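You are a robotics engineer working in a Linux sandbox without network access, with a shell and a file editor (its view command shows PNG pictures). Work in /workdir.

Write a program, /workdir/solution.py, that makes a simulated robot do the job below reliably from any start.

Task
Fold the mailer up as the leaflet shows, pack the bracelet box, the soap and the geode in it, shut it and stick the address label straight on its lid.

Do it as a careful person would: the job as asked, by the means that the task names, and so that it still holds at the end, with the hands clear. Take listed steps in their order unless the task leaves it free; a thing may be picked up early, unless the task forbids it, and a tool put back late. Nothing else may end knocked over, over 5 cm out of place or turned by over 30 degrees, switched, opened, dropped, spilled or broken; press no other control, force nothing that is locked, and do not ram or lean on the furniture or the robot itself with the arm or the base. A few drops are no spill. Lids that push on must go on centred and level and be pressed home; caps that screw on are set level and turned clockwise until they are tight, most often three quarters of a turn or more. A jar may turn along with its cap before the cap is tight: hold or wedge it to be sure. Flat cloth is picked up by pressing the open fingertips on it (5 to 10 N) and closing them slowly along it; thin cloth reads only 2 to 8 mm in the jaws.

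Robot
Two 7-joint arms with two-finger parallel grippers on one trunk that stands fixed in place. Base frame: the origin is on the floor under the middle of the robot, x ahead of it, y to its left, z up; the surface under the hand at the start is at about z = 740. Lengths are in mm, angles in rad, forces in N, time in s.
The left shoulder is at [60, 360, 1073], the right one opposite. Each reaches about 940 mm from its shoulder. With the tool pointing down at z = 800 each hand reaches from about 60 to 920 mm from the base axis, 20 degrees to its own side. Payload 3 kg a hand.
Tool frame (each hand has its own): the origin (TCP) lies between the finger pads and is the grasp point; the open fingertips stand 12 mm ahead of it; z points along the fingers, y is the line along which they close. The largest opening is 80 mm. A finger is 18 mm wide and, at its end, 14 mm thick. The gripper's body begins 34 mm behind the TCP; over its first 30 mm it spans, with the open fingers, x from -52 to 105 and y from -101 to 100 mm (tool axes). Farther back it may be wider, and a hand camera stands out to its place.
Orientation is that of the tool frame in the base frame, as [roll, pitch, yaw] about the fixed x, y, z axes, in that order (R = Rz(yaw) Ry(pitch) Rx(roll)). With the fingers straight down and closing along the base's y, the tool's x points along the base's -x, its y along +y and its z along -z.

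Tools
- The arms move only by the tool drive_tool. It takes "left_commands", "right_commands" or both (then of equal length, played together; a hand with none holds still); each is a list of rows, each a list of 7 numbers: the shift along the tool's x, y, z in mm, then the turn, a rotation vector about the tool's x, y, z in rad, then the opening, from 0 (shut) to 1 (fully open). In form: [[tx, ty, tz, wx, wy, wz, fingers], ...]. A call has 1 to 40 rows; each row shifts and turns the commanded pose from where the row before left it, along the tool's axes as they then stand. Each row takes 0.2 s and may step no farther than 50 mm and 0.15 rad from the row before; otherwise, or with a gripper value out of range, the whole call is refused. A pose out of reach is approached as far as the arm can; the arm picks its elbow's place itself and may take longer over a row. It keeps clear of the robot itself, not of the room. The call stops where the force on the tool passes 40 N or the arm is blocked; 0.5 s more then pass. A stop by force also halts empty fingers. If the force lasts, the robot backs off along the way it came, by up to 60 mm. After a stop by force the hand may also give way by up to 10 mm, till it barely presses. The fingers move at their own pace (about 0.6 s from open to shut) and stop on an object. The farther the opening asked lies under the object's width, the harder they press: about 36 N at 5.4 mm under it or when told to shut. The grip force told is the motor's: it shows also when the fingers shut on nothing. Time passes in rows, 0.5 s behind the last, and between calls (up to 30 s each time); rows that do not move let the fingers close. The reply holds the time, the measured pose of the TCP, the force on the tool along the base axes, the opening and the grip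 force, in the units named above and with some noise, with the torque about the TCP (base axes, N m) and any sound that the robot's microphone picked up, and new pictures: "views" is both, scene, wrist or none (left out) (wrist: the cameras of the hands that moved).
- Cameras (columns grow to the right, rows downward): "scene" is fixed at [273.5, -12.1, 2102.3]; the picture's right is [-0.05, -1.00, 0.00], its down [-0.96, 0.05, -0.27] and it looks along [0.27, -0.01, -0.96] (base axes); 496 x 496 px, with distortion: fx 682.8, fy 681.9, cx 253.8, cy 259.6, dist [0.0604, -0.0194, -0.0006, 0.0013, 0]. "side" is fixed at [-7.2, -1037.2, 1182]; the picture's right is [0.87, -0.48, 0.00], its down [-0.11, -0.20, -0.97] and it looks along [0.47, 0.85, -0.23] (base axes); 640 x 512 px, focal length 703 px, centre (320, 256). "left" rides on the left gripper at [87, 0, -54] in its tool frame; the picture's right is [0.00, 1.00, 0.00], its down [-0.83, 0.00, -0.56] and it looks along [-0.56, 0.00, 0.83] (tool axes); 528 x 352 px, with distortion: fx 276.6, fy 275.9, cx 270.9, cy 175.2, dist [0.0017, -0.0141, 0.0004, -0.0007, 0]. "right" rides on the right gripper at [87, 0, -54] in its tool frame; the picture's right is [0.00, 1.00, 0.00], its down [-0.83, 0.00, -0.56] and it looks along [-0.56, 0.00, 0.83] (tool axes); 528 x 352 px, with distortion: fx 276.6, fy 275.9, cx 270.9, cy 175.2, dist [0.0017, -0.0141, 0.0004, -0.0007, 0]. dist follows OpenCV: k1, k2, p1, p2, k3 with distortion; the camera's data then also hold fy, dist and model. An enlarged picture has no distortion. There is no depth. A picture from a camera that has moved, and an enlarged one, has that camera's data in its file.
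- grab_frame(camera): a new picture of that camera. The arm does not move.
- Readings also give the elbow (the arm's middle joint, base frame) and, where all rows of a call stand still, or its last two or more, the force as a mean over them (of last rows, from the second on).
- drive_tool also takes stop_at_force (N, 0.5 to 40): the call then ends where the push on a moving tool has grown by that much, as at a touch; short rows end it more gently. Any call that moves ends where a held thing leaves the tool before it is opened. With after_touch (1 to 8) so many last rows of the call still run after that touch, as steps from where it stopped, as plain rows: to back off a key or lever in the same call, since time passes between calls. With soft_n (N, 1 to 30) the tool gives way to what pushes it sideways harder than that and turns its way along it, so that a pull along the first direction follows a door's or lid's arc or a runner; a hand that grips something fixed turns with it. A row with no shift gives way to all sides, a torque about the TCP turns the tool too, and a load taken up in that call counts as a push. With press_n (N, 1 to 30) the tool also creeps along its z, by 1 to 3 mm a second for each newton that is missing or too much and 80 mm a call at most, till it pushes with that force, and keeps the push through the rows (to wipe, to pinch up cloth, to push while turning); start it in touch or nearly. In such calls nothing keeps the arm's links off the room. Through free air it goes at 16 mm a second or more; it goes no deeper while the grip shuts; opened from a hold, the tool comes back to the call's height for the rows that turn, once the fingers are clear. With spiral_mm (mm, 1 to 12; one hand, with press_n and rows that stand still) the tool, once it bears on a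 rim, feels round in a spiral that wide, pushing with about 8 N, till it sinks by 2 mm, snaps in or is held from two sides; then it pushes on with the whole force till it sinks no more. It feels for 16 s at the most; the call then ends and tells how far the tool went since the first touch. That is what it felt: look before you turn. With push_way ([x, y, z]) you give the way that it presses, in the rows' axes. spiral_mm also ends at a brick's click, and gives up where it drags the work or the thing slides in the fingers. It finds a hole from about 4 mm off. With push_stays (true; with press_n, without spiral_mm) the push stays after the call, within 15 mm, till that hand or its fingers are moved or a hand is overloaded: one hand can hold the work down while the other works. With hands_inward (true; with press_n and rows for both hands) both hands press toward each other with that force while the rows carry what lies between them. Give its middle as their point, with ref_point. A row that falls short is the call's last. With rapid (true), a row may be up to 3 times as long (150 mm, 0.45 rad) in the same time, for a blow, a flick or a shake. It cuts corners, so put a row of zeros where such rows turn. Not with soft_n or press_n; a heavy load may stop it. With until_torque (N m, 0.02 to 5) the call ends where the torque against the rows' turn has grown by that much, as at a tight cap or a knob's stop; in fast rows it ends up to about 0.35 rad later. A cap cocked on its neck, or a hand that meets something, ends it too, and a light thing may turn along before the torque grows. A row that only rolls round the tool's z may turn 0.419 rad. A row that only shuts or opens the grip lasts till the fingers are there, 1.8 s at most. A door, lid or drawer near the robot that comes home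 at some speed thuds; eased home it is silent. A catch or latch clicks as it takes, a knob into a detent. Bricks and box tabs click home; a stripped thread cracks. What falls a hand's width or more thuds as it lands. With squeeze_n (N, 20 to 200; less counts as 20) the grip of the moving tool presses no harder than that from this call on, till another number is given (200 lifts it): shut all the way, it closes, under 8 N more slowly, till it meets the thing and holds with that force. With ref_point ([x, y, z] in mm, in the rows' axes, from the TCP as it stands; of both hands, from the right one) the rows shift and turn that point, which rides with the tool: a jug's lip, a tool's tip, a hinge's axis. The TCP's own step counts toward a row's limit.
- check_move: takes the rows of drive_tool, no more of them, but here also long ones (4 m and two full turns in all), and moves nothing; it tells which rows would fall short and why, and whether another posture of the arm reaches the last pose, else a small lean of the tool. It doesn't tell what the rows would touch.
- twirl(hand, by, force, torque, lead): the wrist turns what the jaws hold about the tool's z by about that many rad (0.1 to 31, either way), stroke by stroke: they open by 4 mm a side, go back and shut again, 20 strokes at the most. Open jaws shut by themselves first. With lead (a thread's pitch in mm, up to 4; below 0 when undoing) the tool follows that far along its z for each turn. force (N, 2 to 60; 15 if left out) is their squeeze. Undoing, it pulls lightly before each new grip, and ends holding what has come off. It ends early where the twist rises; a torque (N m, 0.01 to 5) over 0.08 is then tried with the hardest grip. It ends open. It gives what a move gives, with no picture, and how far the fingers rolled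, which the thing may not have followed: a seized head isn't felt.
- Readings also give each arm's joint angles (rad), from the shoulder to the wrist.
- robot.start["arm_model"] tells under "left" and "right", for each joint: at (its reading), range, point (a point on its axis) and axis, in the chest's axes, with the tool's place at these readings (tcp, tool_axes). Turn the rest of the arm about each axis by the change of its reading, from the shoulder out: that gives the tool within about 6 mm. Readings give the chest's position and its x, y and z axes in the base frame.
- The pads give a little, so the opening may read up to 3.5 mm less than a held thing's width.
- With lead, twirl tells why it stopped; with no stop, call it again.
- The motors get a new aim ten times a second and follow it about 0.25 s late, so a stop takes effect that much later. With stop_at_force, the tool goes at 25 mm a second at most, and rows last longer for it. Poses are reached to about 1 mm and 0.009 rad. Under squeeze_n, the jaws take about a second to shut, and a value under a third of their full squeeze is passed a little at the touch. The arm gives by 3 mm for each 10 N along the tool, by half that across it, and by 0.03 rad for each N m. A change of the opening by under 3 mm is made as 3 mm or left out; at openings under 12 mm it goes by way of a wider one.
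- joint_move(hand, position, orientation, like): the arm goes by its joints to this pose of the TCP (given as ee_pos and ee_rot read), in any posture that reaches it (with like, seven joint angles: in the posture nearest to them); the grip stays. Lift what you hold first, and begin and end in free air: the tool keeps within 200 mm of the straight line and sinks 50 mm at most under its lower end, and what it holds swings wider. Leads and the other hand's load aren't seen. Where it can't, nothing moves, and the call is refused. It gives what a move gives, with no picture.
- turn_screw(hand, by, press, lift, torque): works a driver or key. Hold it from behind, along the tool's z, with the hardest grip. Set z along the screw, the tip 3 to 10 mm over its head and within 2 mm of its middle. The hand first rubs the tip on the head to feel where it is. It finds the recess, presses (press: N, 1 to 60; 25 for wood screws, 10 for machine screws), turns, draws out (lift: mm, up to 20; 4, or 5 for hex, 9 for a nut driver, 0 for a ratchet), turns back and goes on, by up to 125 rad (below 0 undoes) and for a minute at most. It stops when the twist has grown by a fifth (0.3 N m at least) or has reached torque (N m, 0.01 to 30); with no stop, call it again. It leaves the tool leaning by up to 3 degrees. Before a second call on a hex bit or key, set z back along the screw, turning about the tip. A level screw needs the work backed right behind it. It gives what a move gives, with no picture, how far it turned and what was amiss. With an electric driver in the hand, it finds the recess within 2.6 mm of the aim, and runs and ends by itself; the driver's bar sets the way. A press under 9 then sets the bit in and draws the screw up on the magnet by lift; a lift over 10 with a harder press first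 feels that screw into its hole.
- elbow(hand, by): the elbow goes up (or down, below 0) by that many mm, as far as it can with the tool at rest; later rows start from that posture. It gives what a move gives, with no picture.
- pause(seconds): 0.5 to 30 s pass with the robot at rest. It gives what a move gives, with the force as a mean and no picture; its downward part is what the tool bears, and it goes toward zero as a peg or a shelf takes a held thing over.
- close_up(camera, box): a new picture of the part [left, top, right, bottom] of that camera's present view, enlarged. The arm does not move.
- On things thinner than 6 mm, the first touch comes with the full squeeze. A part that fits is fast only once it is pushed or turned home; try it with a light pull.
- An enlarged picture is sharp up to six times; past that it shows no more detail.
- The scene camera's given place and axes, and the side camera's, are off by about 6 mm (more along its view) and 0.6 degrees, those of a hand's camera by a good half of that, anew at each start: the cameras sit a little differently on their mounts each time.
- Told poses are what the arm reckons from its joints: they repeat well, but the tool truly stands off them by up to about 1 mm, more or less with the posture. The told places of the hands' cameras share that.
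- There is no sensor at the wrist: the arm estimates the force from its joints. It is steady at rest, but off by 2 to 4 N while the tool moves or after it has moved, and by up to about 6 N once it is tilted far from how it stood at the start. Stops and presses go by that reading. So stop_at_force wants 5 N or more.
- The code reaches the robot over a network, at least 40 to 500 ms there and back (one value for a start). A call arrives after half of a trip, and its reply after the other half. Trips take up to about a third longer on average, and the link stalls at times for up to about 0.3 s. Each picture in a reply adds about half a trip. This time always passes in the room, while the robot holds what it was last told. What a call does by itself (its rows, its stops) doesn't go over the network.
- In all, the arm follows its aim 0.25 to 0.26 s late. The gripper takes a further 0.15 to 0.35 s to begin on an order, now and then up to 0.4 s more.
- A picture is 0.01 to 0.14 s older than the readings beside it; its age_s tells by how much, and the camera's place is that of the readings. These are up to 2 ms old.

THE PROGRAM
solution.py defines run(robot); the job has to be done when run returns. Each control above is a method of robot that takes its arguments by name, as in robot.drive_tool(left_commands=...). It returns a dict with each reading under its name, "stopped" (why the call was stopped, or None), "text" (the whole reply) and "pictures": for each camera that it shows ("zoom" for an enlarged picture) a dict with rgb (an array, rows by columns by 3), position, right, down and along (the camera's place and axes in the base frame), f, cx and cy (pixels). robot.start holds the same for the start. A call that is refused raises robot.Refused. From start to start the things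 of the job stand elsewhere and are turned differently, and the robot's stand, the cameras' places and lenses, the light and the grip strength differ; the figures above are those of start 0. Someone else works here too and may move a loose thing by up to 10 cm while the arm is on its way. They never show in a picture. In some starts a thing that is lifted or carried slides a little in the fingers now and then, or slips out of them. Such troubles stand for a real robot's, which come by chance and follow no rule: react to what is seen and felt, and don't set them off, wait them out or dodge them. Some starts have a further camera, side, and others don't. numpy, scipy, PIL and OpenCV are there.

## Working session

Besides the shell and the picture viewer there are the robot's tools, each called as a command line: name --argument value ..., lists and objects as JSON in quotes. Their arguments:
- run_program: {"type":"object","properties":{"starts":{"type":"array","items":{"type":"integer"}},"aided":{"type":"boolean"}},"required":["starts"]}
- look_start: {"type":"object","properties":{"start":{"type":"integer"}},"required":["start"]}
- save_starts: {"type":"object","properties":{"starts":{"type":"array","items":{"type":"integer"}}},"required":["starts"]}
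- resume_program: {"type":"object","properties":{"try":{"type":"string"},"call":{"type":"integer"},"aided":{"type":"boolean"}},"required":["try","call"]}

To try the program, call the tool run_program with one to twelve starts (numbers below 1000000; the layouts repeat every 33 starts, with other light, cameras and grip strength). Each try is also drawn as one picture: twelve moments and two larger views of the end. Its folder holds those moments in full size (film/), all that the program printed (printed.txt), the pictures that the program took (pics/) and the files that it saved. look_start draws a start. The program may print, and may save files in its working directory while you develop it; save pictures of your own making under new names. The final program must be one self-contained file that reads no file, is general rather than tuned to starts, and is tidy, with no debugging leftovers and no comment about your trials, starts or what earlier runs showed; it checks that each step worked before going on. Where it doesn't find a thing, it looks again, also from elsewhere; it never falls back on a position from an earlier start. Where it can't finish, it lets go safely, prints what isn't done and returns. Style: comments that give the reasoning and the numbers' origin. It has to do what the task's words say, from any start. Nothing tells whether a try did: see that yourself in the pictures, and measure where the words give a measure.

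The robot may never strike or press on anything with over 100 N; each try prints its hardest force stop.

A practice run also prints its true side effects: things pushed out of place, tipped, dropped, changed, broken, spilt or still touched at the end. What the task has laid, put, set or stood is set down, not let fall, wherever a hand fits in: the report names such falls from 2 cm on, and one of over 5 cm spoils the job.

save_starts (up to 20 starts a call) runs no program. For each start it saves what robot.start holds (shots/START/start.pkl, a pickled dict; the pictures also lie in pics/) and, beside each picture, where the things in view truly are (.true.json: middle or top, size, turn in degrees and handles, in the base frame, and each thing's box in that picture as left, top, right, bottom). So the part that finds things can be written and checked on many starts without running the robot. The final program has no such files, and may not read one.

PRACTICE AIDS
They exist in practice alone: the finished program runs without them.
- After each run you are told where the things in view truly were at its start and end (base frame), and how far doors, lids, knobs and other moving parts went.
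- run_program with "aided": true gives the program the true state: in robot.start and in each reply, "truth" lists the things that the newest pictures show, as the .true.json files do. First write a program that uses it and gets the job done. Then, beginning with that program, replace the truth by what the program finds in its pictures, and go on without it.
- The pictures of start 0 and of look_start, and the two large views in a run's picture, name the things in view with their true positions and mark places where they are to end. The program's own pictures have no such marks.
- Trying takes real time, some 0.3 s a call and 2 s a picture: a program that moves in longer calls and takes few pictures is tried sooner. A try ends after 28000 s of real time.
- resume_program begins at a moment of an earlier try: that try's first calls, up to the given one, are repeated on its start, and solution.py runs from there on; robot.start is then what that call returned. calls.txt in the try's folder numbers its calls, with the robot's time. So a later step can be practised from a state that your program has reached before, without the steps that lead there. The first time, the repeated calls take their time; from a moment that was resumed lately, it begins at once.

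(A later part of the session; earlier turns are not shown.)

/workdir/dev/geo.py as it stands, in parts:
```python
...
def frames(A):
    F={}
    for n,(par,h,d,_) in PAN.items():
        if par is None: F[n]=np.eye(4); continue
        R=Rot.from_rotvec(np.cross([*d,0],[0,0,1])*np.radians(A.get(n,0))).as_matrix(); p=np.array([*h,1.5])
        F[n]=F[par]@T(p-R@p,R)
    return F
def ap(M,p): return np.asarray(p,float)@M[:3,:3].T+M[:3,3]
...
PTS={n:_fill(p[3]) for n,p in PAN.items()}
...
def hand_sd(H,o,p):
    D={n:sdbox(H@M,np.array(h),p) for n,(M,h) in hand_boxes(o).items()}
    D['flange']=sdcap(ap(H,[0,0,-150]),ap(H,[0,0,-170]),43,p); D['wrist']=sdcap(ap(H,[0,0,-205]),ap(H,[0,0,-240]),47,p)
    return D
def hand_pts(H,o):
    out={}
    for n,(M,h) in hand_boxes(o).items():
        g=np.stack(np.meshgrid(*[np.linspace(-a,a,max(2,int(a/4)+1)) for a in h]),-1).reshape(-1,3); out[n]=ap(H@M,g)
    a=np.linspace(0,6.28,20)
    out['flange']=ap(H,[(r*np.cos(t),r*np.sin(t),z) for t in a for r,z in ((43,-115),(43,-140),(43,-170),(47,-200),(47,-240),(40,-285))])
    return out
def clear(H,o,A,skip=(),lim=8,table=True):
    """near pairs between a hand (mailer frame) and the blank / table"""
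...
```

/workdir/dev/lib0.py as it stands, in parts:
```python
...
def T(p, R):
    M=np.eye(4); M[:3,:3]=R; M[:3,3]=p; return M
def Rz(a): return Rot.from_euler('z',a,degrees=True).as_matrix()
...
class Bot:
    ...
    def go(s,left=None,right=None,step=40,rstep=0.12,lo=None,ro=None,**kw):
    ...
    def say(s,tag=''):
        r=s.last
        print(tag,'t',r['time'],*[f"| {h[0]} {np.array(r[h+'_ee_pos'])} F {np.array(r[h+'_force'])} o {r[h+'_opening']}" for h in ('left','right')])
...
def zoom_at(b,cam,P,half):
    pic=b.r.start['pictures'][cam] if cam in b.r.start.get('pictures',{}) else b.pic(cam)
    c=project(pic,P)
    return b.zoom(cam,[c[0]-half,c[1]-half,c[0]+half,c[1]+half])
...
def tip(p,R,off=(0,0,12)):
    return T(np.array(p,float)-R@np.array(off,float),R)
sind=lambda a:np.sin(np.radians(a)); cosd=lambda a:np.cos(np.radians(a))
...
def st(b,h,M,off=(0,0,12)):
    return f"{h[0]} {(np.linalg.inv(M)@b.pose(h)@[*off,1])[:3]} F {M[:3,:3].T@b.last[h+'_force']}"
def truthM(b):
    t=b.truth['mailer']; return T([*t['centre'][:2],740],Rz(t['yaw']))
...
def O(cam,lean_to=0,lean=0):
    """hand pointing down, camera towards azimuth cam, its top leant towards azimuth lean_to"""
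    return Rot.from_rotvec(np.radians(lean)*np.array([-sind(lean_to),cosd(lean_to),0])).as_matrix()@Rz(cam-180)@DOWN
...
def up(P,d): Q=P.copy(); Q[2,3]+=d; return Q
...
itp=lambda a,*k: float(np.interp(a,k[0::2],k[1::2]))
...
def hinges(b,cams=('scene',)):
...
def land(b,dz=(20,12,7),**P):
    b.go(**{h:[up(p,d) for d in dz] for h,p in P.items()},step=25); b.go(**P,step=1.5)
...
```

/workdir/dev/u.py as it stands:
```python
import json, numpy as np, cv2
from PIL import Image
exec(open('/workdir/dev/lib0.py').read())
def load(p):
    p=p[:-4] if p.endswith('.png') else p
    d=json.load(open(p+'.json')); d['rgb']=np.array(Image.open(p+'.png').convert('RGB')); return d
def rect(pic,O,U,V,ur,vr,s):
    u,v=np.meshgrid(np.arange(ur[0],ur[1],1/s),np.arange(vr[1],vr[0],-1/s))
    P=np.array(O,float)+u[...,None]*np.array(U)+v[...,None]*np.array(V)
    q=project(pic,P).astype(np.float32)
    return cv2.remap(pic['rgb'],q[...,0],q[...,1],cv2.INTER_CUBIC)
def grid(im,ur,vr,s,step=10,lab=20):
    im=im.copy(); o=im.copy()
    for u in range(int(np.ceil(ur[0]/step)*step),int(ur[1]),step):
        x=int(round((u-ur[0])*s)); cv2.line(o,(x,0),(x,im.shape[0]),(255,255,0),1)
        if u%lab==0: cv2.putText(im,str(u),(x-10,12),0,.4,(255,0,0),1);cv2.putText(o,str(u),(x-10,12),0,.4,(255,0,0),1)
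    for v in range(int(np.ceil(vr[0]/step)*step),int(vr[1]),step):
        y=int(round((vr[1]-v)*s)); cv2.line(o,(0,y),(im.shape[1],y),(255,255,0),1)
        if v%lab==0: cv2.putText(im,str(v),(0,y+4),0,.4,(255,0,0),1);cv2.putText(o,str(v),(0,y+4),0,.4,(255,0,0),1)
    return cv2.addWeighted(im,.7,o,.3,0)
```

View /workdir/pics/m.png

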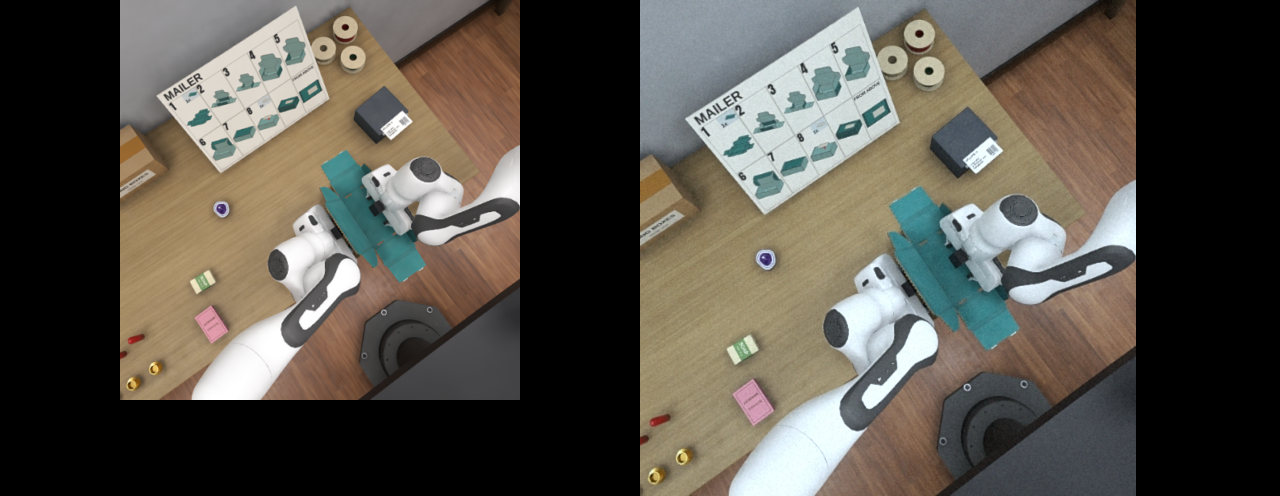

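View /workdir/pics/leaf.png

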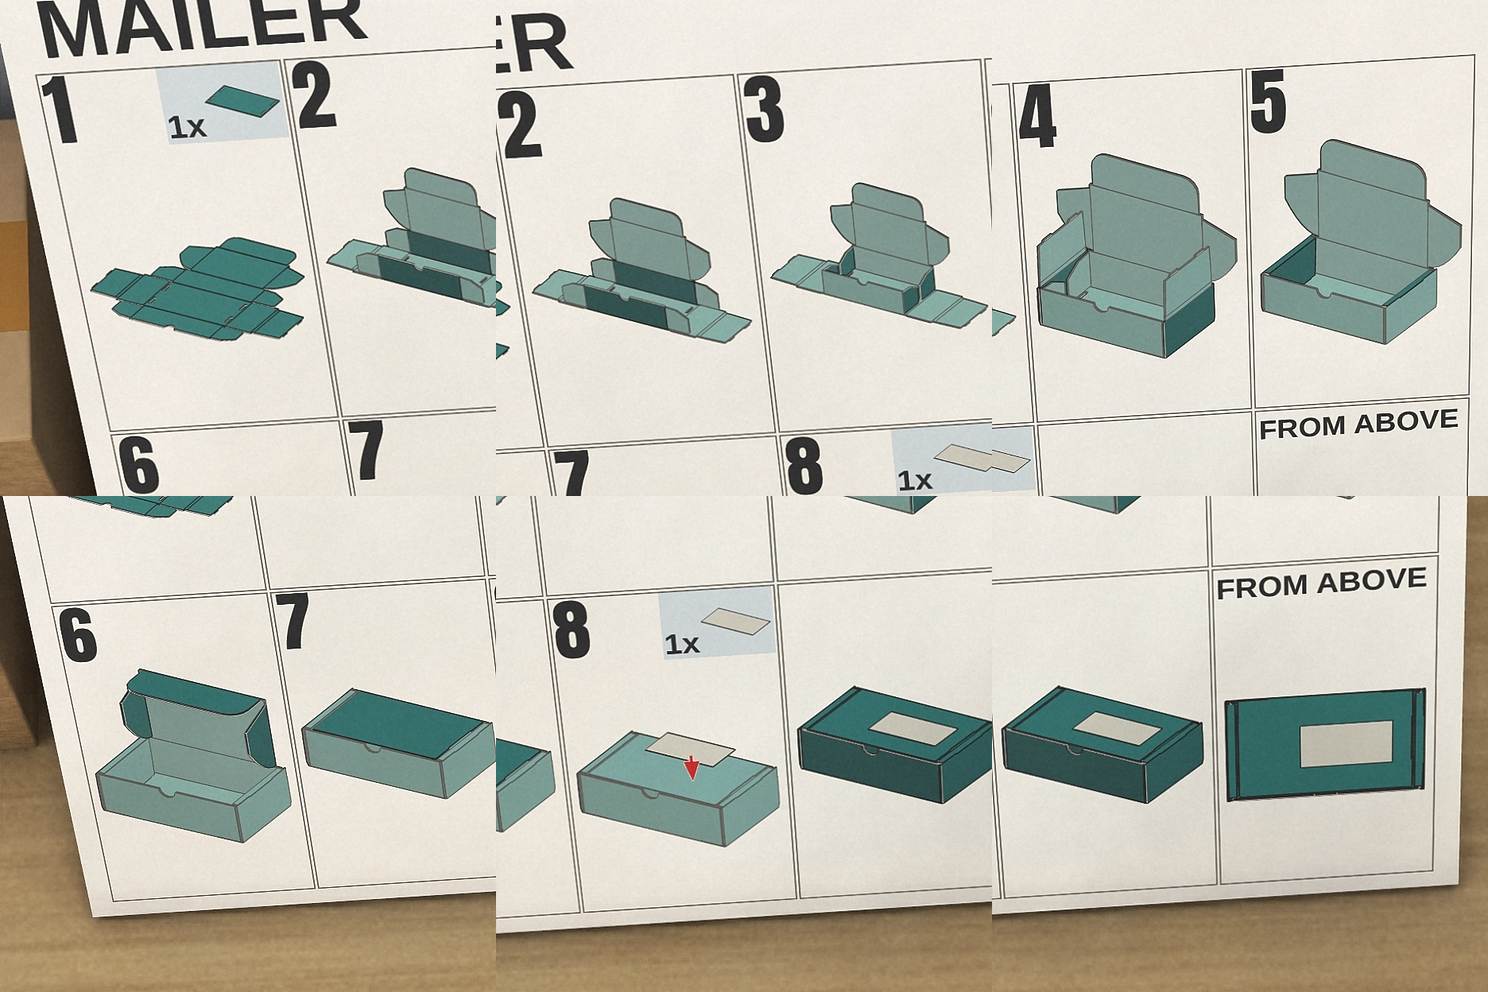

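```bash
cd /workdir; tail -5 runs/032_start17/calls.txt | cut -c1-200; cat > /tmp/c.py <<'E'
exec(open('/workdir/dev/geo.py').read())
A=dict(F=82,B=81,L=-22,tuck=19)
def earpose(s,t,a,R,z=33,r=33,gap=0):
    # s: side (+1 right), t: +1 back / -1 front ; finger centre on the ear's outer face
    h=np.array([s*90,t*(54+.14*z)]); d=np.array([s*cosd(a),-t*sind(a)]); n=np.array([s*sind(a),t*cosd(a)])
    sup=9*abs(n@R[:2,0])+14*abs(n@R[:2,1])
    p=h+r*d+(1.5+sup+gap)*n
    return tip([*p,z],R)
for name,t,R in (('back',1,O(-90,-60,35)),('back',1,O(-90,-45,30)),('front',-1,O(-90,0,0)),('front',-1,O(-90,0,15)),('front',-1,O(-90,-45,20))):
    print(name)
    for a in (0,30,60,90,120,140):
        B=dict(A); B['rbe' if t>0 else 'rfe']=a
        if t<0: B['rbe']=82
        print('  ',a,clear(earpose(1,t,a,R),0,B,skip=('tip:rbe','tip:rfe') if t>0 else ('tip:rfe',),lim=6)[:5])
E
python3 /tmp/c.py
```

```text
112 172.0 s grab_frame
113 177.9 s pause
114 180.0 s drive_tool
115 180.3 s grab_frame
116 180.7 s grab_frame
back
   0 [(-3, 'cam', 'rfe')]
   30 [(-7, 'cam', 'rfe'), (5, 'knuckle+1', 'rbe')]
   60 [(5, 'knuckle+1', 'rbe')]
   90 []
   120 []
   140 []
back
   0 [(3, 'knuckle+1', 'rw'), (4, 'box', 'rw')]
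   30 []
   60 []
   90 []
   120 []
   140 []
front
   0 [(2, 'knuckle+1', 'rfe')]
   30 [(1, 'knuckle+1', 'rfe')]
   60 [(0, 'knuckle+1', 'rfe')]
   90 [(1, 'knuckle+1', 'rfe')]
   120 [(4, 'knuckle+1', 'rfe')]
   140 []
front
   0 [(6, 'knuckle+1', 'rfe')]
   30 [(6, 'knuckle+1', 'rfe')]
   60 [(6, 'knuckle+1', 'rfe')]
   90 [(4, 'knuckle+1', 'rfe')]
   120 []
   140 []
front
   0 []
   30 []
   60 [(6, 'knuckle+1', 'rfe')]
   90 [(1, 'knuckle+1', 'rfe')]
   120 [(2, 'knuckle+1', 'rfe')]
   140 [(3, 'knuckle+1', 'rfe')]
```

```bash
cd /workdir; cat >> dev/lib0.py <<'E'
def earpose(s,t,a,R,z=33,r=33,gap=0):
    h=np.array([s*90,t*(54+.14*z)]); d=np.array([s*cosd(a),-t*sind(a)]); n=np.array([s*sind(a),t*cosd(a)])
    sup=9*abs(n@R[:2,0])+14*abs(n@R[:2,1])
    return tip([*(h+r*d+(1.5+sup+gap)*n),z],R)
HAND={1:'right',-1:'left'}
E
cat > dev/e9.py <<'E'
def run(robot):
    b=Bot(robot); M=T([580,-95,740],Rz(-2)); b.open=dict(left=1,right=1)
    def rep(t,h='right',c=('scene',)): print(t,b.last['time'],st(b,h,M),hinges(b,c))
    H=lambda s,v,z,lean=20: M@tip([0,v,z],O(90*s,90*s,lean),(8,0,12))
    b.cmd['right']=H(-1,-28,-9,18)
    b.go(right=[H(-1,-28,20,18),H(-1,-28,110,18)],left=[M@tip([0,150,49],O(90,90,42),(-8,0,12)),M@tip([0,260,140],O(90,90,20))],step=20)
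    b.go(left=tip([560,330,900],O(180)))
    M=T([581,-96,740],Rz(-2))
    G=lambda M,z: M@tip([25,-57,z],O(180))
    b.go(right=G(M,110),ro=40); b.go(right=G(M,35),step=20); b.go(right=G(M,35),ro=0,squeeze_n=30); b.say('pinch'); rep('p')
    M1=T([590,-10,740],Rz(-90))
    b.go(right=[G(T(M[:3,3]+(M1[:3,3]-M[:3,3])*t,Rz(-2-88*t)),36) for t in np.linspace(0,1,20)[1:]]); M=M1; rep('turned')
    b.go(right=G(M,35),ro=30); b.go(right=G(M,110)); b.go(right=M@tip([200,0,130],O(-90)),ro=0); rep('free'); M=truthM(b)
    for s in (1,-1):
        h,k=HAND[s],HAND[-s]
        Hd=lambda z: M@tip([-s*178,0,z],O(90+90*s))
        b.go(**{k:Hd(110),h:M@tip([s*200,0,130],O(-90))},**{k[0]+'o':60,h[0]+'o':0}); land(b,**{k:Hd(2)}); b.go(**{k:Hd(-3)},step=2); rep('hold',k)
        for t,R in ((1,O(-90,-90+45*s,30)),(-1,O(-90,90-90*s,15))):
            E=lambda a,gap=0: M@earpose(s,t,a,R,gap=gap)
            S=E(0,6); S2=S.copy(); S2[:3,3]+=M[:3,0]*s*55
            b.go(**{h:[up(S2,80),S2,S]},step=25); rep('at',h)
            for A in ((0,15,30,45),(60,75,90),(105,120,130,140)):
                b.go(**{h:[E(a) for a in A]}); rep(A[-1],h,('scene',h))
            robot.pause(seconds=5)
            b.go(**{h:[E(a) for a in (125,110,95,80,65)]+[up(E(65,5),80)]},step=20); rep('rest',h)
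        b.go(**{k:Hd(110)})
    b.go(left=M@tip([-260,0,130],O(-90)),right=M@tip([260,0,130],O(-90))); rep('end'); zoom_at(b,'scene',M[:3,3],90)
E
cat dev/lib0.py dev/e9.py > solution.py
```

```text
(no output)
```

resume_program --try "032_start17" --call 116 --aided true

```text
start 17: the program ran to its end; ended at 309 s after 83 calls; force stops 1, the hardest at 62 N; side effects: none; picture: runs/033_start17/film.png
truly, at the start (base frame, mm): mailer middle [602.0, 39.0, 741.0], turned -107.0 degrees; bracelet box middle [584.0, 470.0, 749.0], turned 92.0 degrees; mailer inside top [606.0, 38.0, 743.0], turned -107.0 degrees; soap middle [590.0, 311.0, 749.0], turned 177.0 degrees; geode middle [851.0, 270.0, 749.0], turned -89.0 degrees; address label middle [752.0, -299.0, 815.0], turned -84.0 degrees; mailer right front ear middle [490.0, -45.0, 741.0], turned to -0.0 degrees (shut 90.0, open 0.0); mailer right wall top middle [556.0, -109.0, 741.0], turned to 0.0 degrees (shut 90.0, open 0.0); mailer right outer wall middle [565.0, -78.0, 741.0], turned to -0.0 degrees (shut 90.0, open 0.0); mailer right inner wall middle [546.0, -139.0, 741.0], turned to 0.0 degrees (shut 90.0, open 0.0); mailer front wall middle [523.0, 64.0, 741.0], turned to 0.0 degrees (shut 90.0, open 0.0); mailer right back ear middle [646.0, -94.0, 741.0], turned to 0.0 degrees (shut 90.0, open 0.0); mailer left front ear middle [558.0, 172.0, 741.0], turned to -0.0 degrees (shut 90.0, open 0.0); mailer left inner wall middle [658.0, 217.0, 741.0], turned to 0.0 degrees (shut 90.0, open 0.0); candle cup middle [572.0, 656.0, 754.0], turned 90.0 degrees; mailer left wall top middle [648.0, 187.0, 741.0], turned to 0.0 degrees (shut 90.0, open 0.0)
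truly, at the end (base frame, mm): mailer middle [638.0, 19.0, 741.0], turned -87.0 degrees; bracelet box middle [584.0, 470.0, 749.0], turned 92.0 degrees; mailer inside top [642.0, 20.0, 743.0], turned -87.0 degrees; soap middle [699.0, 430.0, 749.0], turned 177.0 degrees; geode middle [851.0, 270.0, 749.0], turned -89.0 degrees; address label middle [752.0, -299.0, 815.0], turned -84.0 degrees; mailer left inner wall middle [628.0, 206.0, 742.0], turned to 0.0 degrees (shut 90.0, open 0.0); mailer left wall top middle [630.0, 174.0, 742.0], turned to 0.0 degrees (shut 90.0, open 0.0); mailer left front ear middle [575.0, 130.0, 769.0], turned to 1.4 degrees (shut 90.0, open 0.0); mailer right inner wall middle [648.0, -167.0, 742.0], turned to 0.0 degrees (shut 90.0, open 0.0); mailer left outer wall middle [632.0, 142.0, 742.0], turned to 0.0 degrees (shut 90.0, open 0.0); mailer right wall top middle [647.0, -135.0, 742.0], turned to -0.0 degrees (shut 90.0, open 0.0); mailer left back ear middle [701.0, 137.0, 765.0], turned to -1.5 degrees (shut 90.0, open 0.0); mailer right front ear middle [587.0, -97.0, 769.0], turned to 1.4 degrees (shut 90.0, open 0.0); mailer left lid wing middle [760.0, 129.0, 821.0], turned to -0.0 degrees (shut 90.0, open 0.0); mailer right outer wall middle [645.0, -103.0, 742.0], turned to 0.0 degrees (shut 90.0, open 0.0)
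truly, parts that move: mailer right front ear turns from 90 (shut) to 0 (open) degrees: -0 at the start, -0.8 to 5.5 on the way, 1.4 at the end; mailer right wall top turns from 90 (shut) to 0 (open) degrees: 0 at the start, -0.2 to 0 on the way, -0 at the end; mailer right outer wall turns from 90 (shut) to 0 (open) degrees: -0 at the start, -0 to 0.3 on the way, 0 at the end; mailer right inner wall turns from 90 (shut) to 0 (open) degrees: 0 at the start, 0 to 0.1 on the way, 0 at the end; mailer front wall turns from 90 (shut) to 0 (open) degrees: 0 at the start, 0 to 92 on the way, 81.8 at the end; mailer right back ear turns from 90 (shut) to 0 (open) degrees: 0 at the start, -3.6 to 1.3 on the way, 1.3 at the end; mailer left front ear turns from 90 (shut) to 0 (open) degrees: -0 at the start, -0.8 to 6.3 on the way, 1.4 at the end; mailer left inner wall turns from 90 (shut) to 0 (open) degrees: 0 at the start, 0 to 0.1 on the way, 0 at the end
pinch t 194.1 | l [560.6 329.4 911.3] F [-0.6 -0.5 -1. ] o 79.4 | r [ 603.7 -152.9  787.3] F [-1.4  0.9 -1.2] o 2.8
p 194.1 r [ 24.7 -56.1  35.3] F [-1.4  0.9 -1.2] B=73 F=90 L=-22 [581,-98,742 y-2 t0]
turned 199.0 r [ 23.6 -57.5  36.6] F [-0.5 -1.8 -0.6] B=72 F=89 L=-23 [586,-8,742 y-90 t1]
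free 205.6 r [198.3  -0.1 130.3] F [ 0.2 -2.  -0.9] B=72 F=82 L=-22 tuck=19 [587,-8,741 y-90 t0]
hold 214.7 l [-178.1    0.3    3.4] F [-3.4 -5.9 16.3]  [587,-8,742 y-90 t0]
STOP stopped in row 12 (left hand): the force on the tool passed its limit 
at 218.4 r [134.1  77.   34.8] F [ 0.5 -1.4 -0.4]  [590,13,742 y-88 t0]
45 220.4 r [127.5  48.7  33.7] F [ 1.1 -0.8 -2.4]  [590,15,742 y-88 t0]
90 222.5 r [106.3  26.4  32.6] F [ 0.7 -0.6 -2.5]  [590,15,742 y-88 t0]
140 224.9 r [75.5 26.3 33.1] F [ 2.7 -0.2 -1.5]  [590,15,742 y-88 t0]
rest 234.3 r [125.4  38.3 112.9] F [ 1.  -1.8 -0.8]  [590,15,742 y-88 t0]
at 237.9 r [123.7 -74.9  32.8] F [-0.2 -1.  -0.5]  [590,15,742 y-88 t0]
45 239.9 r [125.9 -47.2  33.1] F [ 0.7 -2.6  0.3] rfe=5 [596,15,742 y-86 t0]
90 242.0 r [106.  -24.7  33.4] F [ 1.6 -1.2  0.6] F=86 rfe=5 [610,20,741 y-82 t0]
140 244.3 r [ 77.3 -23.2  33.2] F [ 2.7 -0.9  0. ] F=88 rfe=2 [615,24,741 y-81 t0]
rest 253.6 r [124.8 -38.6 113.6] F [ 0.2 -1.8 -0.7] rfe=2 [615,24,741 y-81 t0]
hold 264.1 r [179.1   1.3   2.8] F [ 2.5 -7.2 13.1] rfe=2 [615,24,742 y-81 t0]
at 267.6 l [-125.    78.6   38.7] F [-0.3 -1.   0.9] B=58 L=-23 lbe=-2 [616,19,742 y-81 t0]
45 269.6 l [-128.2   51.    39.1] F [ 0.5  2.4 -1.7] lbe=-2 [616,19,742 y-81 t0]
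90 271.7 l [-107.2   28.9   38.9] F [0.3 0.2 0.7] B=58 F=82 lbe=-2 [616,19,742 y-81 t0]
140 274.1 l [-76.   29.   38.2] F [-1.5 -1.8 -2.1] B=58 F=82 lbe=-2 [616,19,742 y-81 t0]
rest 283.4 l [-126.4   40.6  119. ] F [ 0.   0.8 -1.4] B=58 lbe=-2 [616,19,742 y-81 t0]
at 286.9 l [-124.7  -72.4   38.4] F [-1.5  0.8 -2.3] F=82 [616,19,742 y-81 t0]
45 288.9 l [-126.7  -45.6   38.7] F [-0.5 -2.4 -1.6] F=88 lbe=-2 lfe=6 [620,19,742 y-82 t0]
90 291.0 l [-106.2  -22.4   38.8] F [-1.1 -0.7  1.1] F=92 lbe=-2 lfe=3 [634,19,742 y-86 t0]
140 293.3 l [-77.3 -21.8  38.6] F [-0.1 -0.5 -1.1] B=58 F=88 lbe=-2 [637,19,742 y-86 t0]
rest 302.6 l [-125.5  -35.9  118.8] F [-0.8 -0.1 -0.8] F=82 [638,19,742 y-87 t0]
end 308.1 r [260.7  -0.7 129.6] F [-0.5 -0.7 -1.3] lbe=-2 [638,19,741 y-87 t0]
```

```bash
cd /workdir
sed -n '98,114p' runs/032_start17/calls.txt | tr '\n' ';'
cat > dev/e10.py <<'E'
def run(robot):
    b=Bot(robot); M=T([580,-95,740],Rz(-2)); b.open=dict(left=1,right=1)
    def rep(t,h='left',c=('scene',)): print(t,b.last['time'],st(b,h,M),hinges(b,c))
    U=lambda v,z,lean: M@tip([0,v,z],O(90,90,lean),(-8,0,12))
    Q=lambda a,r,top=50: U(54+r*cosd(a),r*sind(a),min(top,itp(r*sind(a),11,24,45,43,58,50)))
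    H=lambda s,v,z,lean=20: M@tip([0,v,z],O(90*s,90*s,lean),(8,0,12))
    b.cmd['right']=H(-1,-28,-9,18); b.cmd['left']=Q(108,52,45)
    b.go(left=[Q(116,51,45),Q(122,49,45)],step=15); rep(122,c=('right','scene'))
    b.go(right=[H(-1,-28,4,18)],step=5); rep('off',c=('right','scene'))
    b.go(right=[H(-1,-50,70,18),H(-1,-70,120,18),H(-1,-200,150,18)],step=25); rep('away')
    b.go(left=[Q(129,49,42),Q(136,49,40),Q(143,49,38)],step=15); rep(143)
    robot.pause(seconds=5)
    b.go(left=[Q(a,50,40) for a in (130,115,95,70)]+[Q(45,75,40),U(170,50,40)],step=25); rep('back')
    b.go(left=U(260,140,20)); b.go(left=tip([560,330,900],O(180))); rep('free')
E
cat dev/lib0.py dev/e10.py > solution.py
```

```text
98 162.8 s drive_tool;99 163.0 s grab_frame;100 163.4 s grab_frame;101 165.1 s drive_tool;102 165.3 s grab_frame;103 165.8 s grab_frame;104 167.2 s drive_tool;105 167.5 s grab_frame;106 167.9 s grab_frame;107 169.2 s drive_tool;108 169.4 s grab_frame;109 169.8 s grab_frame;110 171.3 s drive_tool;111 171.6 s grab_frame;112 172.0 s grab_frame;113 177.9 s pause;114 180.0 s drive_tool;
```

resume_program --try "032_start17" --call 106 --aided true

```text
start 17: the program ran to its end; ended at 192 s after 16 calls; force stops 0; side effects: none; picture: runs/034_start17/film.png
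truly, at the start (base frame, mm): mailer middle [602.0, 39.0, 741.0], turned -107.0 degrees; bracelet box middle [584.0, 470.0, 749.0], turned 92.0 degrees; mailer inside top [606.0, 38.0, 743.0], turned -107.0 degrees; soap middle [590.0, 311.0, 749.0], turned 177.0 degrees; geode middle [851.0, 270.0, 749.0], turned -89.0 degrees; address label middle [752.0, -299.0, 815.0], turned -84.0 degrees; mailer right front ear middle [490.0, -45.0, 741.0], turned to -0.0 degrees (shut 90.0, open 0.0); mailer right wall top middle [556.0, -109.0, 741.0], turned to 0.0 degrees (shut 90.0, open 0.0); mailer right outer wall middle [565.0, -78.0, 741.0], turned to -0.0 degrees (shut 90.0, open 0.0); mailer right inner wall middle [546.0, -139.0, 741.0], turned to 0.0 degrees (shut 90.0, open 0.0); mailer front wall middle [523.0, 64.0, 741.0], turned to 0.0 degrees (shut 90.0, open 0.0); mailer right back ear middle [646.0, -94.0, 741.0], turned to 0.0 degrees (shut 90.0, open 0.0); mailer left front ear middle [558.0, 172.0, 741.0], turned to -0.0 degrees (shut 90.0, open 0.0); mailer left inner wall middle [658.0, 217.0, 741.0], turned to 0.0 degrees (shut 90.0, open 0.0); candle cup middle [572.0, 656.0, 754.0], turned 90.0 degrees; mailer left wall top middle [648.0, 187.0, 741.0], turned to 0.0 degrees (shut 90.0, open 0.0)
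truly, at the end (base frame, mm): mailer middle [577.0, -177.0, 741.0], turned -2.0 degrees; mailer inside top [577.0, -173.0, 743.0], turned -2.0 degrees; soap middle [699.0, 430.0, 749.0], turned 177.0 degrees; geode middle [851.0, 270.0, 749.0], turned -89.0 degrees; address label middle [752.0, -299.0, 815.0], turned -84.0 degrees; mailer front wall middle [575.0, -235.0, 770.0], turned to 81.5 degrees (shut 90.0, open 0.0); mailer left front ear middle [461.0, -231.0, 769.0], turned to -0.8 degrees (shut 90.0, open 0.0); mailer right front ear middle [688.0, -240.0, 769.0], turned to -0.8 degrees (shut 90.0, open 0.0); mailer back wall middle [579.0, -109.0, 767.0], turned to 61.1 degrees (shut 90.0, open 0.0); mailer lid middle [581.0, -70.0, 838.0], turned to 0.6 degrees (shut 90.0, open 0.0); mailer left outer wall middle [454.0, -173.0, 741.0], turned to -0.3 degrees (shut 90.0, open 0.0); mailer right outer wall middle [699.0, -182.0, 741.0], turned to -0.0 degrees (shut 90.0, open 0.0); mailer tuck flap middle [582.0, -41.0, 910.0], turned to 18.7 degrees (shut 90.0, open 0.0); mailer right wall top middle [731.0, -183.0, 742.0], turned to 0.0 degrees (shut 90.0, open 0.0); mailer left wall top middle [422.0, -172.0, 741.0], turned to -0.0 degrees (shut 90.0, open 0.0); mailer left lid wing middle [477.0, -66.0, 839.0], turned to 0.2 degrees (shut 90.0, open 0.0)
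truly, parts that move: mailer right front ear turns from 90 (shut) to 0 (open) degrees: -0 at the start, -0.8 to -0 on the way, -0.8 at the end; mailer right wall top turns from 90 (shut) to 0 (open) degrees: 0 at the start, 0 to 0 on the way, 0 at the end; mailer right outer wall turns from 90 (shut) to 0 (open) degrees: -0 at the start, -0 to -0 on the way, -0 at the end; mailer right inner wall turns from 90 (shut) to 0 (open) degrees: 0 at the start, 0 to 0 on the way, 0 at the end; mailer front wall turns from 90 (shut) to 0 (open) degrees: 0 at the start, 0 to 81.7 on the way, 81.5 at the end; mailer right back ear turns from 90 (shut) to 0 (open) degrees: 0 at the start, 0 to 0.1 on the way, 0.1 at the end; mailer left front ear turns from 90 (shut) to 0 (open) degrees: -0 at the start, -0.8 to -0 on the way, -0.8 at the end; mailer left inner wall turns from 90 (shut) to 0 (open) degrees: 0 at the start, 0 to 0 on the way, 0 at the end
122 169.2 l [ 0.  36.1 39.6] F [0.8 6.6 8. ] B=121 F=82 L=-14 [581,-96,741 y-2 t0]
off 171.5 l [ 0.2 35.  38.9] F [1.9 3.1 2.9] B=76 F=82 L=0 tuck=19 [578,-147,742 y-2 t0]
away 175.4 l [-0.7 33.9 35.8] F [ 0.5 -0.9 -0.2] B=70 F=82 L=0 tuck=19 [578,-158,741 y-2 t0]
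143 177.3 l [-0.2 21.4 24.2] F [ 1.5  1.3 -0.4] B=69 F=82 L=1 tuck=19 [577,-177,742 y-2 t0]
back 186.0 l [ -0.1 175.6  44.8] F [ 1.7  0.7 -1.6] B=61 F=82 L=1 tuck=19 [577,-177,741 y-2 t0]
free 191.5 l [-34.5 424.  160.3] F [-0.4 -1.1 -0.8] B=61 F=82 L=1 tuck=19 [577,-177,741 y-2 t0]
```

```bash
cd /workdir
cat > /tmp/c.py <<'E'
exec(open('/workdir/dev/geo.py').read())
import itertools
def ep(s,t,a,R,z,r,gap,W=90):
    h=np.array([s*90,t*(54+z/np.tan(np.radians(W)))]); d=np.array([s*cosd(a),-t*sind(a)]); n=np.array([s*sind(a),t*cosd(a)])
    return tip([*(h+r*d+gap*n),z],R)
def touch(a,R,z,r,A):
    p=ap(frames(A)['rbe'],PTS['rbe'])
    for g in np.arange(45,0,-1.):
        H=ep(1,1,a,R,z,r,g,A['B']); D={k:d.min() for k,d in hand_sd(H,0,p).items()}; k=min(D,key=D.get)
        if D[k]<1.5: return g,k,H
    return 0,'none',H
res=[]
for cam,lt,lean,z,r in itertools.product((-90,-120,-60),(-90,-60,-30,0),(15,25,35),(20,28),(33,40)):
    R=O(cam,lt,lean); worst=99; info=[]
    for a,B in ((0,72),(0,85),(45,88),(90,85),(120,78),(138,70)):
        A=dict(F=82,B=B,L=-22,tuck=19,rbe=a); g,k,H=touch(a,R,z,r,A)
        c=clear(H,0,A,skip=('rbe',),lim=15); w=c[0][0] if c else 15; worst=min(worst,w); info.append((int(g),k[:3],c[0] if c else ''))
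        if worst<-2: break
    res.append((worst,cam,lt,lean,z,r,info))
res.sort(key=lambda r:-r[0])
for r in res[:8]: print(r)
E
time python3 /tmp/c.py
```

```text
(1, -60, 0, 35, 20, 40, [(21, 'tip', (4, 'body', 'table')), (16, 'tip', (1, 'body', 'rw')), (14, 'tip', (4, 'body', 'table')), (12, 'tip', (2, 'body', 'ri')), (12, 'tip', (2, 'body', 'ri')), (10, 'tip', (2, 'cam', 'rfe'))])
(-1, -60, 0, 35, 28, 40, [(20, 'tip', (7, 'box', 'rw')), (17, 'tip', (-1, 'body', 'rw')), (15, 'tip', (3, 'box', 'rw')), (13, 'tip', (7, 'box', 'rw')), (11, 'tip', (9, 'body', 'ri')), (10, 'tip', (9, 'cam', 'rfe'))])
(-3, -90, -90, 35, 28, 40, [(39, 'knu', (-3, 'body', 'rw'))])
(-3, -90, -60, 35, 20, 40, [(39, 'knu', (-3, 'body', 'rw'))])
(-3, -90, -30, 15, 28, 40, [(19, 'tip', (-3, 'body', 'rw'))])
(-3, -90, -30, 35, 28, 33, [(22, 'tip', (4, 'body', 'rw')), (17, 'tip', (-3, 'body', 'rw'))])
(-3, -90, -30, 35, 28, 40, [(21, 'tip', (7, 'body', 'rw')), (18, 'tip', (-3, 'body', 'rw'))])
(-3, -120, -60, 35, 20, 40, [(31, 'knu', (-3, 'body', 'rw'))])
real	0m3.831s
user	0m3.760s
sys	0m0.148s
```

```bash
cd /workdir; python3 - <<'E'
s=open('/tmp/c.py').read()
s=s.replace("itertools.product((-90,-120,-60),(-90,-60,-30,0),(15,25,35),(20,28),(33,40))","itertools.product((180,-150,-120,-90,-60,-30,0),(-60,-40,-20,0,20),(35,45,55),(20,27,34),(38,))").replace("((0,72),(0,85),(45,88),(90,85),(120,78),(138,70))","((0,70),(0,85),(0,95),(45,88),(90,85),(120,78),(138,70))").replace('res[:8]','res[:10]').replace("c[0] if c else ''","'%d %s %s'%c[0] if c else ''")
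open('/tmp/c.py','w').write(s)
E
time python3 /tmp/c.py
```

```text
(4, -30, 0, 45, 27, 38, [(21, 'tip', '7 cam table'), (18, 'tip', '6 box rw'), (17, 'tip', '7 cam table'), (13, 'tip', '7 cam table'), (9, 'tip', '5 cam ri'), (9, 'tip', '5 cam ri'), (13, 'tip', '4 cam ri')])
(1, -30, -20, 45, 34, 38, [(22, 'tip', '9 cam table'), (21, 'tip', '9 cam table'), (20, 'tip', '4 box rw'), (15, 'tip', '9 cam table'), (11, 'tip', '5 body rfe'), (8, 'tip', '2 body F'), (11, 'tip', '1 body rw')])
(0, -30, 0, 45, 34, 38, [(19, 'tip', '14 box rw'), (18, 'tip', '6 box rw'), (17, 'tip', '14 body rw'), (13, 'tip', '14 box rw'), (10, 'tip', '11 cam ri'), (8, 'tip', '7 body rw'), (12, 'tip', '0 body rw')])
(-1, -30, 0, 35, 20, 38, [(23, 'tip', '-1 box rw'), (19, 'tip', '-1 box rw'), (17, 'tip', '10 body2 rw'), (15, 'tip', '3 box rw'), (11, 'tip', '9 tip-1 ro'), (10, 'tip', '6 body2 rw'), (13, 'tip', '-1 body2 rw')])
(-2, -90, -40, 45, 34, 38, [(21, 'tip', '5 body table'), (20, 'tip', '5 body table'), (18, 'tip', '-2 body rw'), (17, 'tip', '5 body table'), (14, 'tip', '3 body ri'), (10, 'tip', '2 body ri'), (9, 'tip', '2 body ri')])
(-2, -60, -20, 35, 34, 38, [(22, 'tip', '10 knuckle+1 rw'), (19, 'tip', '4 body rw'), (18, 'tip', '-2 body rw'), (16, 'tip', '15 box rw'), (13, 'tip', ''), (11, 'tip', '10 cam rfe'), (9, 'tip', '-2 cam rfe')])
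(-2, -60, 0, 45, 34, 38, [(19, 'tip', '0 body table'), (17, 'tip', '0 body table'), (15, 'tip', '-2 body rw'), (14, 'tip', '0 body table'), (11, 'tip', '-1 body ri'), (9, 'tip', '0 body table'), (10, 'tip', '0 body table')])
(-2, -30, 0, 45, 20, 38, [(21, 'tip', '0 cam table'), (18, 'tip', '0 cam table'), (17, 'tip', '0 cam table'), (13, 'tip', '0 cam table'), (8, 'tip', '-2 cam ri'), (10, 'tip', '-1 cam ri'), (13, 'tip', '-1 cam ri')])
(-3, 180, -40, 45, 20, 38, [(45, 'knu', '-3 body rt')])
(-3, 180, -40, 55, 34, 38, [(41, 'knu', '-3 body ro')])
real	0m13.449s
user	0m13.570s
sys	0m0.064s
```

```bash
cd /workdir; cat > /tmp/c.py <<'E'
exec(open('/workdir/dev/geo.py').read())
import itertools
def ep(a,R,z,r,gap,W=90):
    h=np.array([90,54+z/np.tan(np.radians(W))]); d=np.array([cosd(a),-sind(a)]); n=np.array([sind(a),cosd(a)])
    return tip([*(h+r*d+gap*n),z],R)
def mk(A):
    F=frames(A); return ap(F['rbe'],PTS['rbe']),np.vstack([ap(F[n],PTS[n]) for n in ('rw','L','B','F','rfe','ro','rt','ri','tuck')])
def score(a,R,z,r,cases):
    w=99; gs=[]
    for B,(pe,po) in cases:
        g=30
        for i in range(6):
            H=ep(a,R,z,r,g,B); D={k:d.min() for k,d in hand_sd(H,0,pe).items()}; k=min(D,key=D.get); g-=(D[k]-1.5)
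            if abs(D[k]-1.5)<.7: break
        if not k.startswith('tip'): return -9,gs,k
        D={k:d.min()-1.5 for k,d in hand_sd(H,0,po).items()}; k=min(D,key=D.get)
        t=min(p[:,2].min() for p in hand_pts(H,0).values())
        if min(D[k],t)<w: w=min(D[k],t); why=k if D[k]<t else 'table'
        gs.append(int(g))
        if w<0: break
    return w,gs,why
for a,Bs in ((0,(68,82,98)),(45,(80,93)),(90,(72,90)),(135,(62,85))):
    cases=[(B,mk(dict(F=82,B=B,L=-22,tuck=19,rbe=a))) for B in Bs]; res=[]
    for cam,dl,lean,z in itertools.product((0,-15,-30,-45,-60,-75,-90),(0,20,40),(20,30,40,50),(20,27,34)):
        R=O(cam,cam+dl,lean); w,gs,why=score(a,R,z,38,cases); res.append((round(w,1),cam,cam+dl,lean,z,gs,why))
    res.sort(key=lambda r:-r[0]); print(a)
    for r in res[:6]: print('  ',r)
E
time python3 /tmp/c.py | sed 's/np.float64//'
```

```text
0
   ((5.4), -45, -25, 40, 34, [23, 22, 20], 'box')
   ((4.1), -15, 25, 50, 34, [16, 15, 14], 'table')
   ((4.1), -30, 10, 50, 34, [18, 17, 16], 'table')
   ((4.1), -45, -5, 50, 34, [20, 19, 17], 'table')
   ((4.1), -60, -20, 50, 34, [22, 21, 19], 'table')
   ((3.3), -30, -10, 40, 34, [21, 20, 18], 'box')
45
   ((19.6), -75, -35, 40, 34, [17, 17], 'table')
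   ((18.1), -45, -25, 40, 34, [14, 15], 'box')
   ((17.2), -60, -40, 40, 34, [16, 17], 'cam')
   ((16.6), -15, -15, 40, 34, [15, 15], 'body')
   ((16.5), 0, 0, 40, 34, [15, 15], 'box')
   ((15.5), -60, -20, 40, 34, [15, 15], 'box')
90
   ((22.1), -75, -55, 20, 34, [16, 16], 'cam')
   ((20.9), -90, -50, 20, 34, [15, 15], 'cam')
   ((19.9), -75, -35, 30, 34, [14, 15], 'cam')
   ((19.8), -60, -40, 20, 34, [17, 15], 'box')
   ((19.6), -75, -75, 20, 34, [16, 16], 'cam')
   ((19.4), -45, -25, 20, 34, [16, 16], 'box')
135
   ((12.9), -90, -90, 30, 20, [17, 16], 'tip-1')
   ((12.7), -90, -50, 20, 34, [17, 15], 'cam')
   ((12.3), -90, -90, 40, 27, [16, 14], 'table')
   ((11.7), -90, -90, 20, 34, [17, 17], 'cam')
   ((11.4), -90, -70, 30, 20, [15, 14], 'cam')
   ((11.3), -90, -70, 20, 34, [17, 15], 'cam')
real	0m6.479s
user	0m6.644s
sys	0m0.026s
```

```bash
cd /workdir; cat >> dev/lib0.py <<'E'
def earp(s,t,a,extra=0):
    if t>0: cam,lt,lean,z,g=[itp(a,0,k[0],45,k[1],90,k[2],135,k[3]) for k in ((-45,-60,-75,-90),(-25,-30,-50,-70),(40,38,25,25),(34,34,30,22),(21,16,16,15))]
    else: cam,lt,lean,z,g=-90,0,12,itp(a,0,33,135,30),itp(a,0,15,45,17,90,16,135,15)
    if s<0: cam,lt=180-cam,180-lt
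    d=np.array([s*cosd(a),-t*sind(a)]); n=np.array([s*sind(a),t*cosd(a)])
    return tip([*(np.array([s*90,t*(54+z*.14)])+38*d+(g+extra)*n),z],O(cam,lt,lean))
def mv(P,d): Q=P.copy(); Q[:3,3]+=d; return Q
E
cat > dev/e9.py <<'E'
def run(robot):
    b=Bot(robot); b.open=dict(left=1,right=0); M=T([587,-8,740],Rz(-90))
    def rep(t,h='right',c=('scene',)): print(t,b.last['time'],st(b,h,M),hinges(b,c))
    for s in (1,-1):
        h,k=HAND[s],HAND[-s]
        Hd=lambda z: M@tip([-s*178,0,z],O(90+90*s))
        b.go(**{k:Hd(110),h:M@tip([s*200,0,130],O(-90))},**{k[0]+'o':60,h[0]+'o':0}); land(b,**{k:Hd(2)}); b.go(**{k:Hd(-3)},step=2); rep('hold',k)
        for t in (1,-1):
            E=lambda a,gap=0: M@earp(s,t,a,gap)
            S=E(0,16 if t>0 else 8); S2=mv(S,M[:3,0]*s*(40 if t>0 else 0))
            b.go(**{h:[up(S2,90),S2,S]},step=25); rep('at',h)
            for A in ((0,15,30,45),(60,75,90),(105,120,130,140)):
                b.go(**{h:[E(a) for a in A]}); rep(A[-1],h,('scene',h))
            robot.pause(seconds=5)
            b.go(**{h:[E(a) for a in (125,110,95,80,65)]+[mv(E(65),M[:3,0]*s*40+[0,0,60])]},step=20); rep('rest',h,('scene',h))
        b.go(**{k:Hd(110)})
    b.go(left=M@tip([-260,0,130],O(-90)),right=M@tip([260,0,130],O(-90))); rep('end'); zoom_at(b,'scene',M[:3,3],70)
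E
cat dev/lib0.py dev/e9.py > solution.py; grep -n "205\.\|206\." runs/033_start17/calls.txt
```

```text
127:127 205.6 s drive_tool
128:128 205.9 s grab_frame
```

resume_program --try "033_start17" --call 128 --aided true

```text
start 17: the program ran to its end; ended at 311 s after 75 calls; force stops 3, the hardest at 75 N; side effects: none; picture: runs/035_start17/film.png
truly, at the start (base frame, mm): mailer middle [602.0, 39.0, 741.0], turned -107.0 degrees; bracelet box middle [584.0, 470.0, 749.0], turned 92.0 degrees; mailer inside top [606.0, 38.0, 743.0], turned -107.0 degrees; soap middle [590.0, 311.0, 749.0], turned 177.0 degrees; geode middle [851.0, 270.0, 749.0], turned -89.0 degrees; address label middle [752.0, -299.0, 815.0], turned -84.0 degrees; mailer right front ear middle [490.0, -45.0, 741.0], turned to -0.0 degrees (shut 90.0, open 0.0); mailer right wall top middle [556.0, -109.0, 741.0], turned to 0.0 degrees (shut 90.0, open 0.0); mailer right outer wall middle [565.0, -78.0, 741.0], turned to -0.0 degrees (shut 90.0, open 0.0); mailer right inner wall middle [546.0, -139.0, 741.0], turned to 0.0 degrees (shut 90.0, open 0.0); mailer front wall middle [523.0, 64.0, 741.0], turned to 0.0 degrees (shut 90.0, open 0.0); mailer right back ear middle [646.0, -94.0, 741.0], turned to 0.0 degrees (shut 90.0, open 0.0); mailer left front ear middle [558.0, 172.0, 741.0], turned to -0.0 degrees (shut 90.0, open 0.0); mailer left inner wall middle [658.0, 217.0, 741.0], turned to 0.0 degrees (shut 90.0, open 0.0); candle cup middle [572.0, 656.0, 754.0], turned 90.0 degrees; mailer left wall top middle [648.0, 187.0, 741.0], turned to 0.0 degrees (shut 90.0, open 0.0)
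truly, at the end (base frame, mm): mailer middle [492.0, -32.0, 742.0], turned -92.0 degrees; bracelet box middle [584.0, 470.0, 749.0], turned 92.0 degrees; mailer inside top [496.0, -32.0, 743.0], turned -92.0 degrees; soap middle [699.0, 430.0, 749.0], turned 177.0 degrees; geode middle [851.0, 270.0, 749.0], turned -89.0 degrees; address label middle [752.0, -299.0, 816.0], turned -84.0 degrees; mailer right lid wing middle [609.0, -138.0, 828.0], turned to -0.4 degrees (shut 90.0, open 0.0); mailer right back ear middle [552.0, -147.0, 768.0], turned to 8.9 degrees (shut 90.0, open 0.0); mailer right inner wall middle [486.0, -218.0, 742.0], turned to 0.0 degrees (shut 90.0, open 0.0); mailer right wall top middle [487.0, -187.0, 741.0], turned to -0.0 degrees (shut 90.0, open 0.0); mailer left inner wall middle [498.0, 155.0, 743.0], turned to 1.1 degrees (shut 90.0, open 0.0); mailer right outer wall middle [488.0, -154.0, 742.0], turned to -0.0 degrees (shut 90.0, open 0.0); mailer left lid wing middle [615.0, 68.0, 828.0], turned to 0.2 degrees (shut 90.0, open 0.0); mailer left back ear middle [563.0, 80.0, 766.0], turned to -3.1 degrees (shut 90.0, open 0.0); mailer left wall top middle [497.0, 123.0, 742.0], turned to 0.9 degrees (shut 90.0, open 0.0); mailer right front ear middle [430.0, -144.0, 769.0], turned to -0.8 degrees (shut 90.0, open 0.0)
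truly, parts that move: mailer right front ear turns from 90 (shut) to 0 (open) degrees: -0 at the start, -0.8 to -0 on the way, -0.8 at the end; mailer right wall top turns from 90 (shut) to 0 (open) degrees: 0 at the start, 0 to 0 on the way, -0 at the end; mailer right outer wall turns from 90 (shut) to 0 (open) degrees: -0 at the start, -0.1 to 0.5 on the way, -0 at the end; mailer right inner wall turns from 90 (shut) to 0 (open) degrees: 0 at the start, 0 to 0 on the way, 0 at the end; mailer front wall turns from 90 (shut) to 0 (open) degrees: 0 at the start, 0 to 91 on the way, 91 at the end; mailer right back ear turns from 90 (shut) to 0 (open) degrees: 0 at the start, -1.1 to 21.6 on the way, 8.9 at the end; mailer left front ear turns from 90 (shut) to 0 (open) degrees: -0 at the start, -0.8 to 3.9 on the way, 3.3 at the end; mailer left inner wall turns from 90 (shut) to 0 (open) degrees: 0 at the start, 0 to 1.2 on the way, 1.1 at the end
hold 214.7 l [-178.1   -0.2    3.2] F [-1.8 -4.9 15.4]  [587,-8,742 y-90 t0]
STOP stopped in row 14 (right hand): the force on the tool passed its limit
at 218.4 r [168.9  95.8  59.9] F [ 0.7 -1.  -0.7]  [587,-9,742 y-90 t0]
45 220.6 r [128.4  42.7  33.9] F [ 1.3 -1.1 -1.2] rbe=2 [566,5,742 y-99 t0]
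STOP stopped in row 4 (left hand): the force on the tool passed its limit a
90 223.0 r [113.4  24.6  31.6] F [-1.2 -1.3  0.3] rbe=2 rw=-2 [553,22,741 y-102 t0]
STOP stopped in row 5 (right hand): the force on the tool passed its limit 
140 225.8 r [90.9 26.9 31.1] F [ 1.4 -1.  -0.6] lbe=-4 lfe=3 rbe=2 rw=-2 [536,45,742 y-99 t0]
rest 234.9 r [161.   30.8  91.2] F [-0.7 -0.8 -2.5] B=57 F=91 lbe=-4 lfe=2 rbe=2 rw=-2 [529,49,742 y-103 t0]
at 238.6 r [128.6 -81.8  32.4] F [-0.2 -1.4  0.2] lbe=-4 lfe=2 rbe=2 [529,49,743 y-103 t1]
45 240.6 r [129.3 -44.1  31. ] F [-0.4 -1.7  1. ] lbe=-4 lfe=3 rbe=2 rw=-2 [529,49,743 y-103 t1]
90 242.8 r [107.2 -20.   30.1] F [ 2.7 -2.6  0.6] lbe=-4 lfe=3 rbe=5 rw=-2 [531,49,742 y-102 t0]
140 245.1 r [ 83.8 -19.   35.8] F [30.9 -6.9 15.7] lbe=-11 lfe=4 rbe=20 rw=-2 [534,60,742 y-99 t0]
rest 254.2 r [161.6 -30.9  91.6] F [ 0.5 -2.  -1.9] lbe=-6 lfe=3 rbe=9 rw=-2 [531,48,742 y-101 t0]
hold 265.0 r [178.6   1.3   0.5] F [ 1.9 -3.1  8.4] lbe=-6 rbe=9 rw=-2 [531,48,741 y-101 t0]
at 269.1 l [-142.2   98.    36.2] F [-0.5  0.3 -0.6] L=-24 lbe=-6 rbe=9 rw=-2 [534,44,741 y-105 t0]
45 271.2 l [-141.1   44.5   38.4] F [-0.8  2.3  0.4] lbe=-4 rbe=9 rw=-2 [516,28,741 y-98 t0]
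90 273.6 l [-118.7   22.4   35.2] F [-1.   1.2 -1.3] lbe=-3 rbe=9 [501,-4,744 y-94 t3]
140 275.9 l [-88.4  23.8  25.3] F [-12.5  -3.9  -1.1] lbe=-2 rbe=9 [497,-33,761 y-94 t20]
rest 285.0 l [-173.2   34.    96.9] F [ 0.6 -0.4 -1.2] B=61 lbe=-3 rbe=9 [494,-32,755 y-92 t14]
at 288.7 l [-137.9  -79.9   41.8] F [-0.2  0.  -1.9] lbe=-3 lfe=3 rbe=9 [494,-32,755 y-92 t14]
45 290.7 l [-139.9  -42.4   39.3] F [ 0.1 -1.7 -0.2] lbe=-3 lfe=3 rbe=9 [494,-32,755 y-92 t14]
90 292.8 l [-117.4  -18.3   37.2] F [ 0.6 -0.5 -0.5] lbe=-3 rbe=9 [494,-32,755 y-92 t14]
140 295.2 l [-81.4 -19.6  35.7] F [-1.   0.4  0. ] lbe=-3 rbe=9 [494,-32,755 y-92 t14]
rest 304.3 l [-172.2  -27.6   98.3] F [ 1.6  1.6 -1.2] lbe=-3 rbe=9 [494,-32,755 y-92 t14]
end 310.0 r [260.1  -0.4 128.8] F [-0.1 -3.1  0.1] lbe=-3 rbe=9 [492,-32,742 y-92 t0]
```

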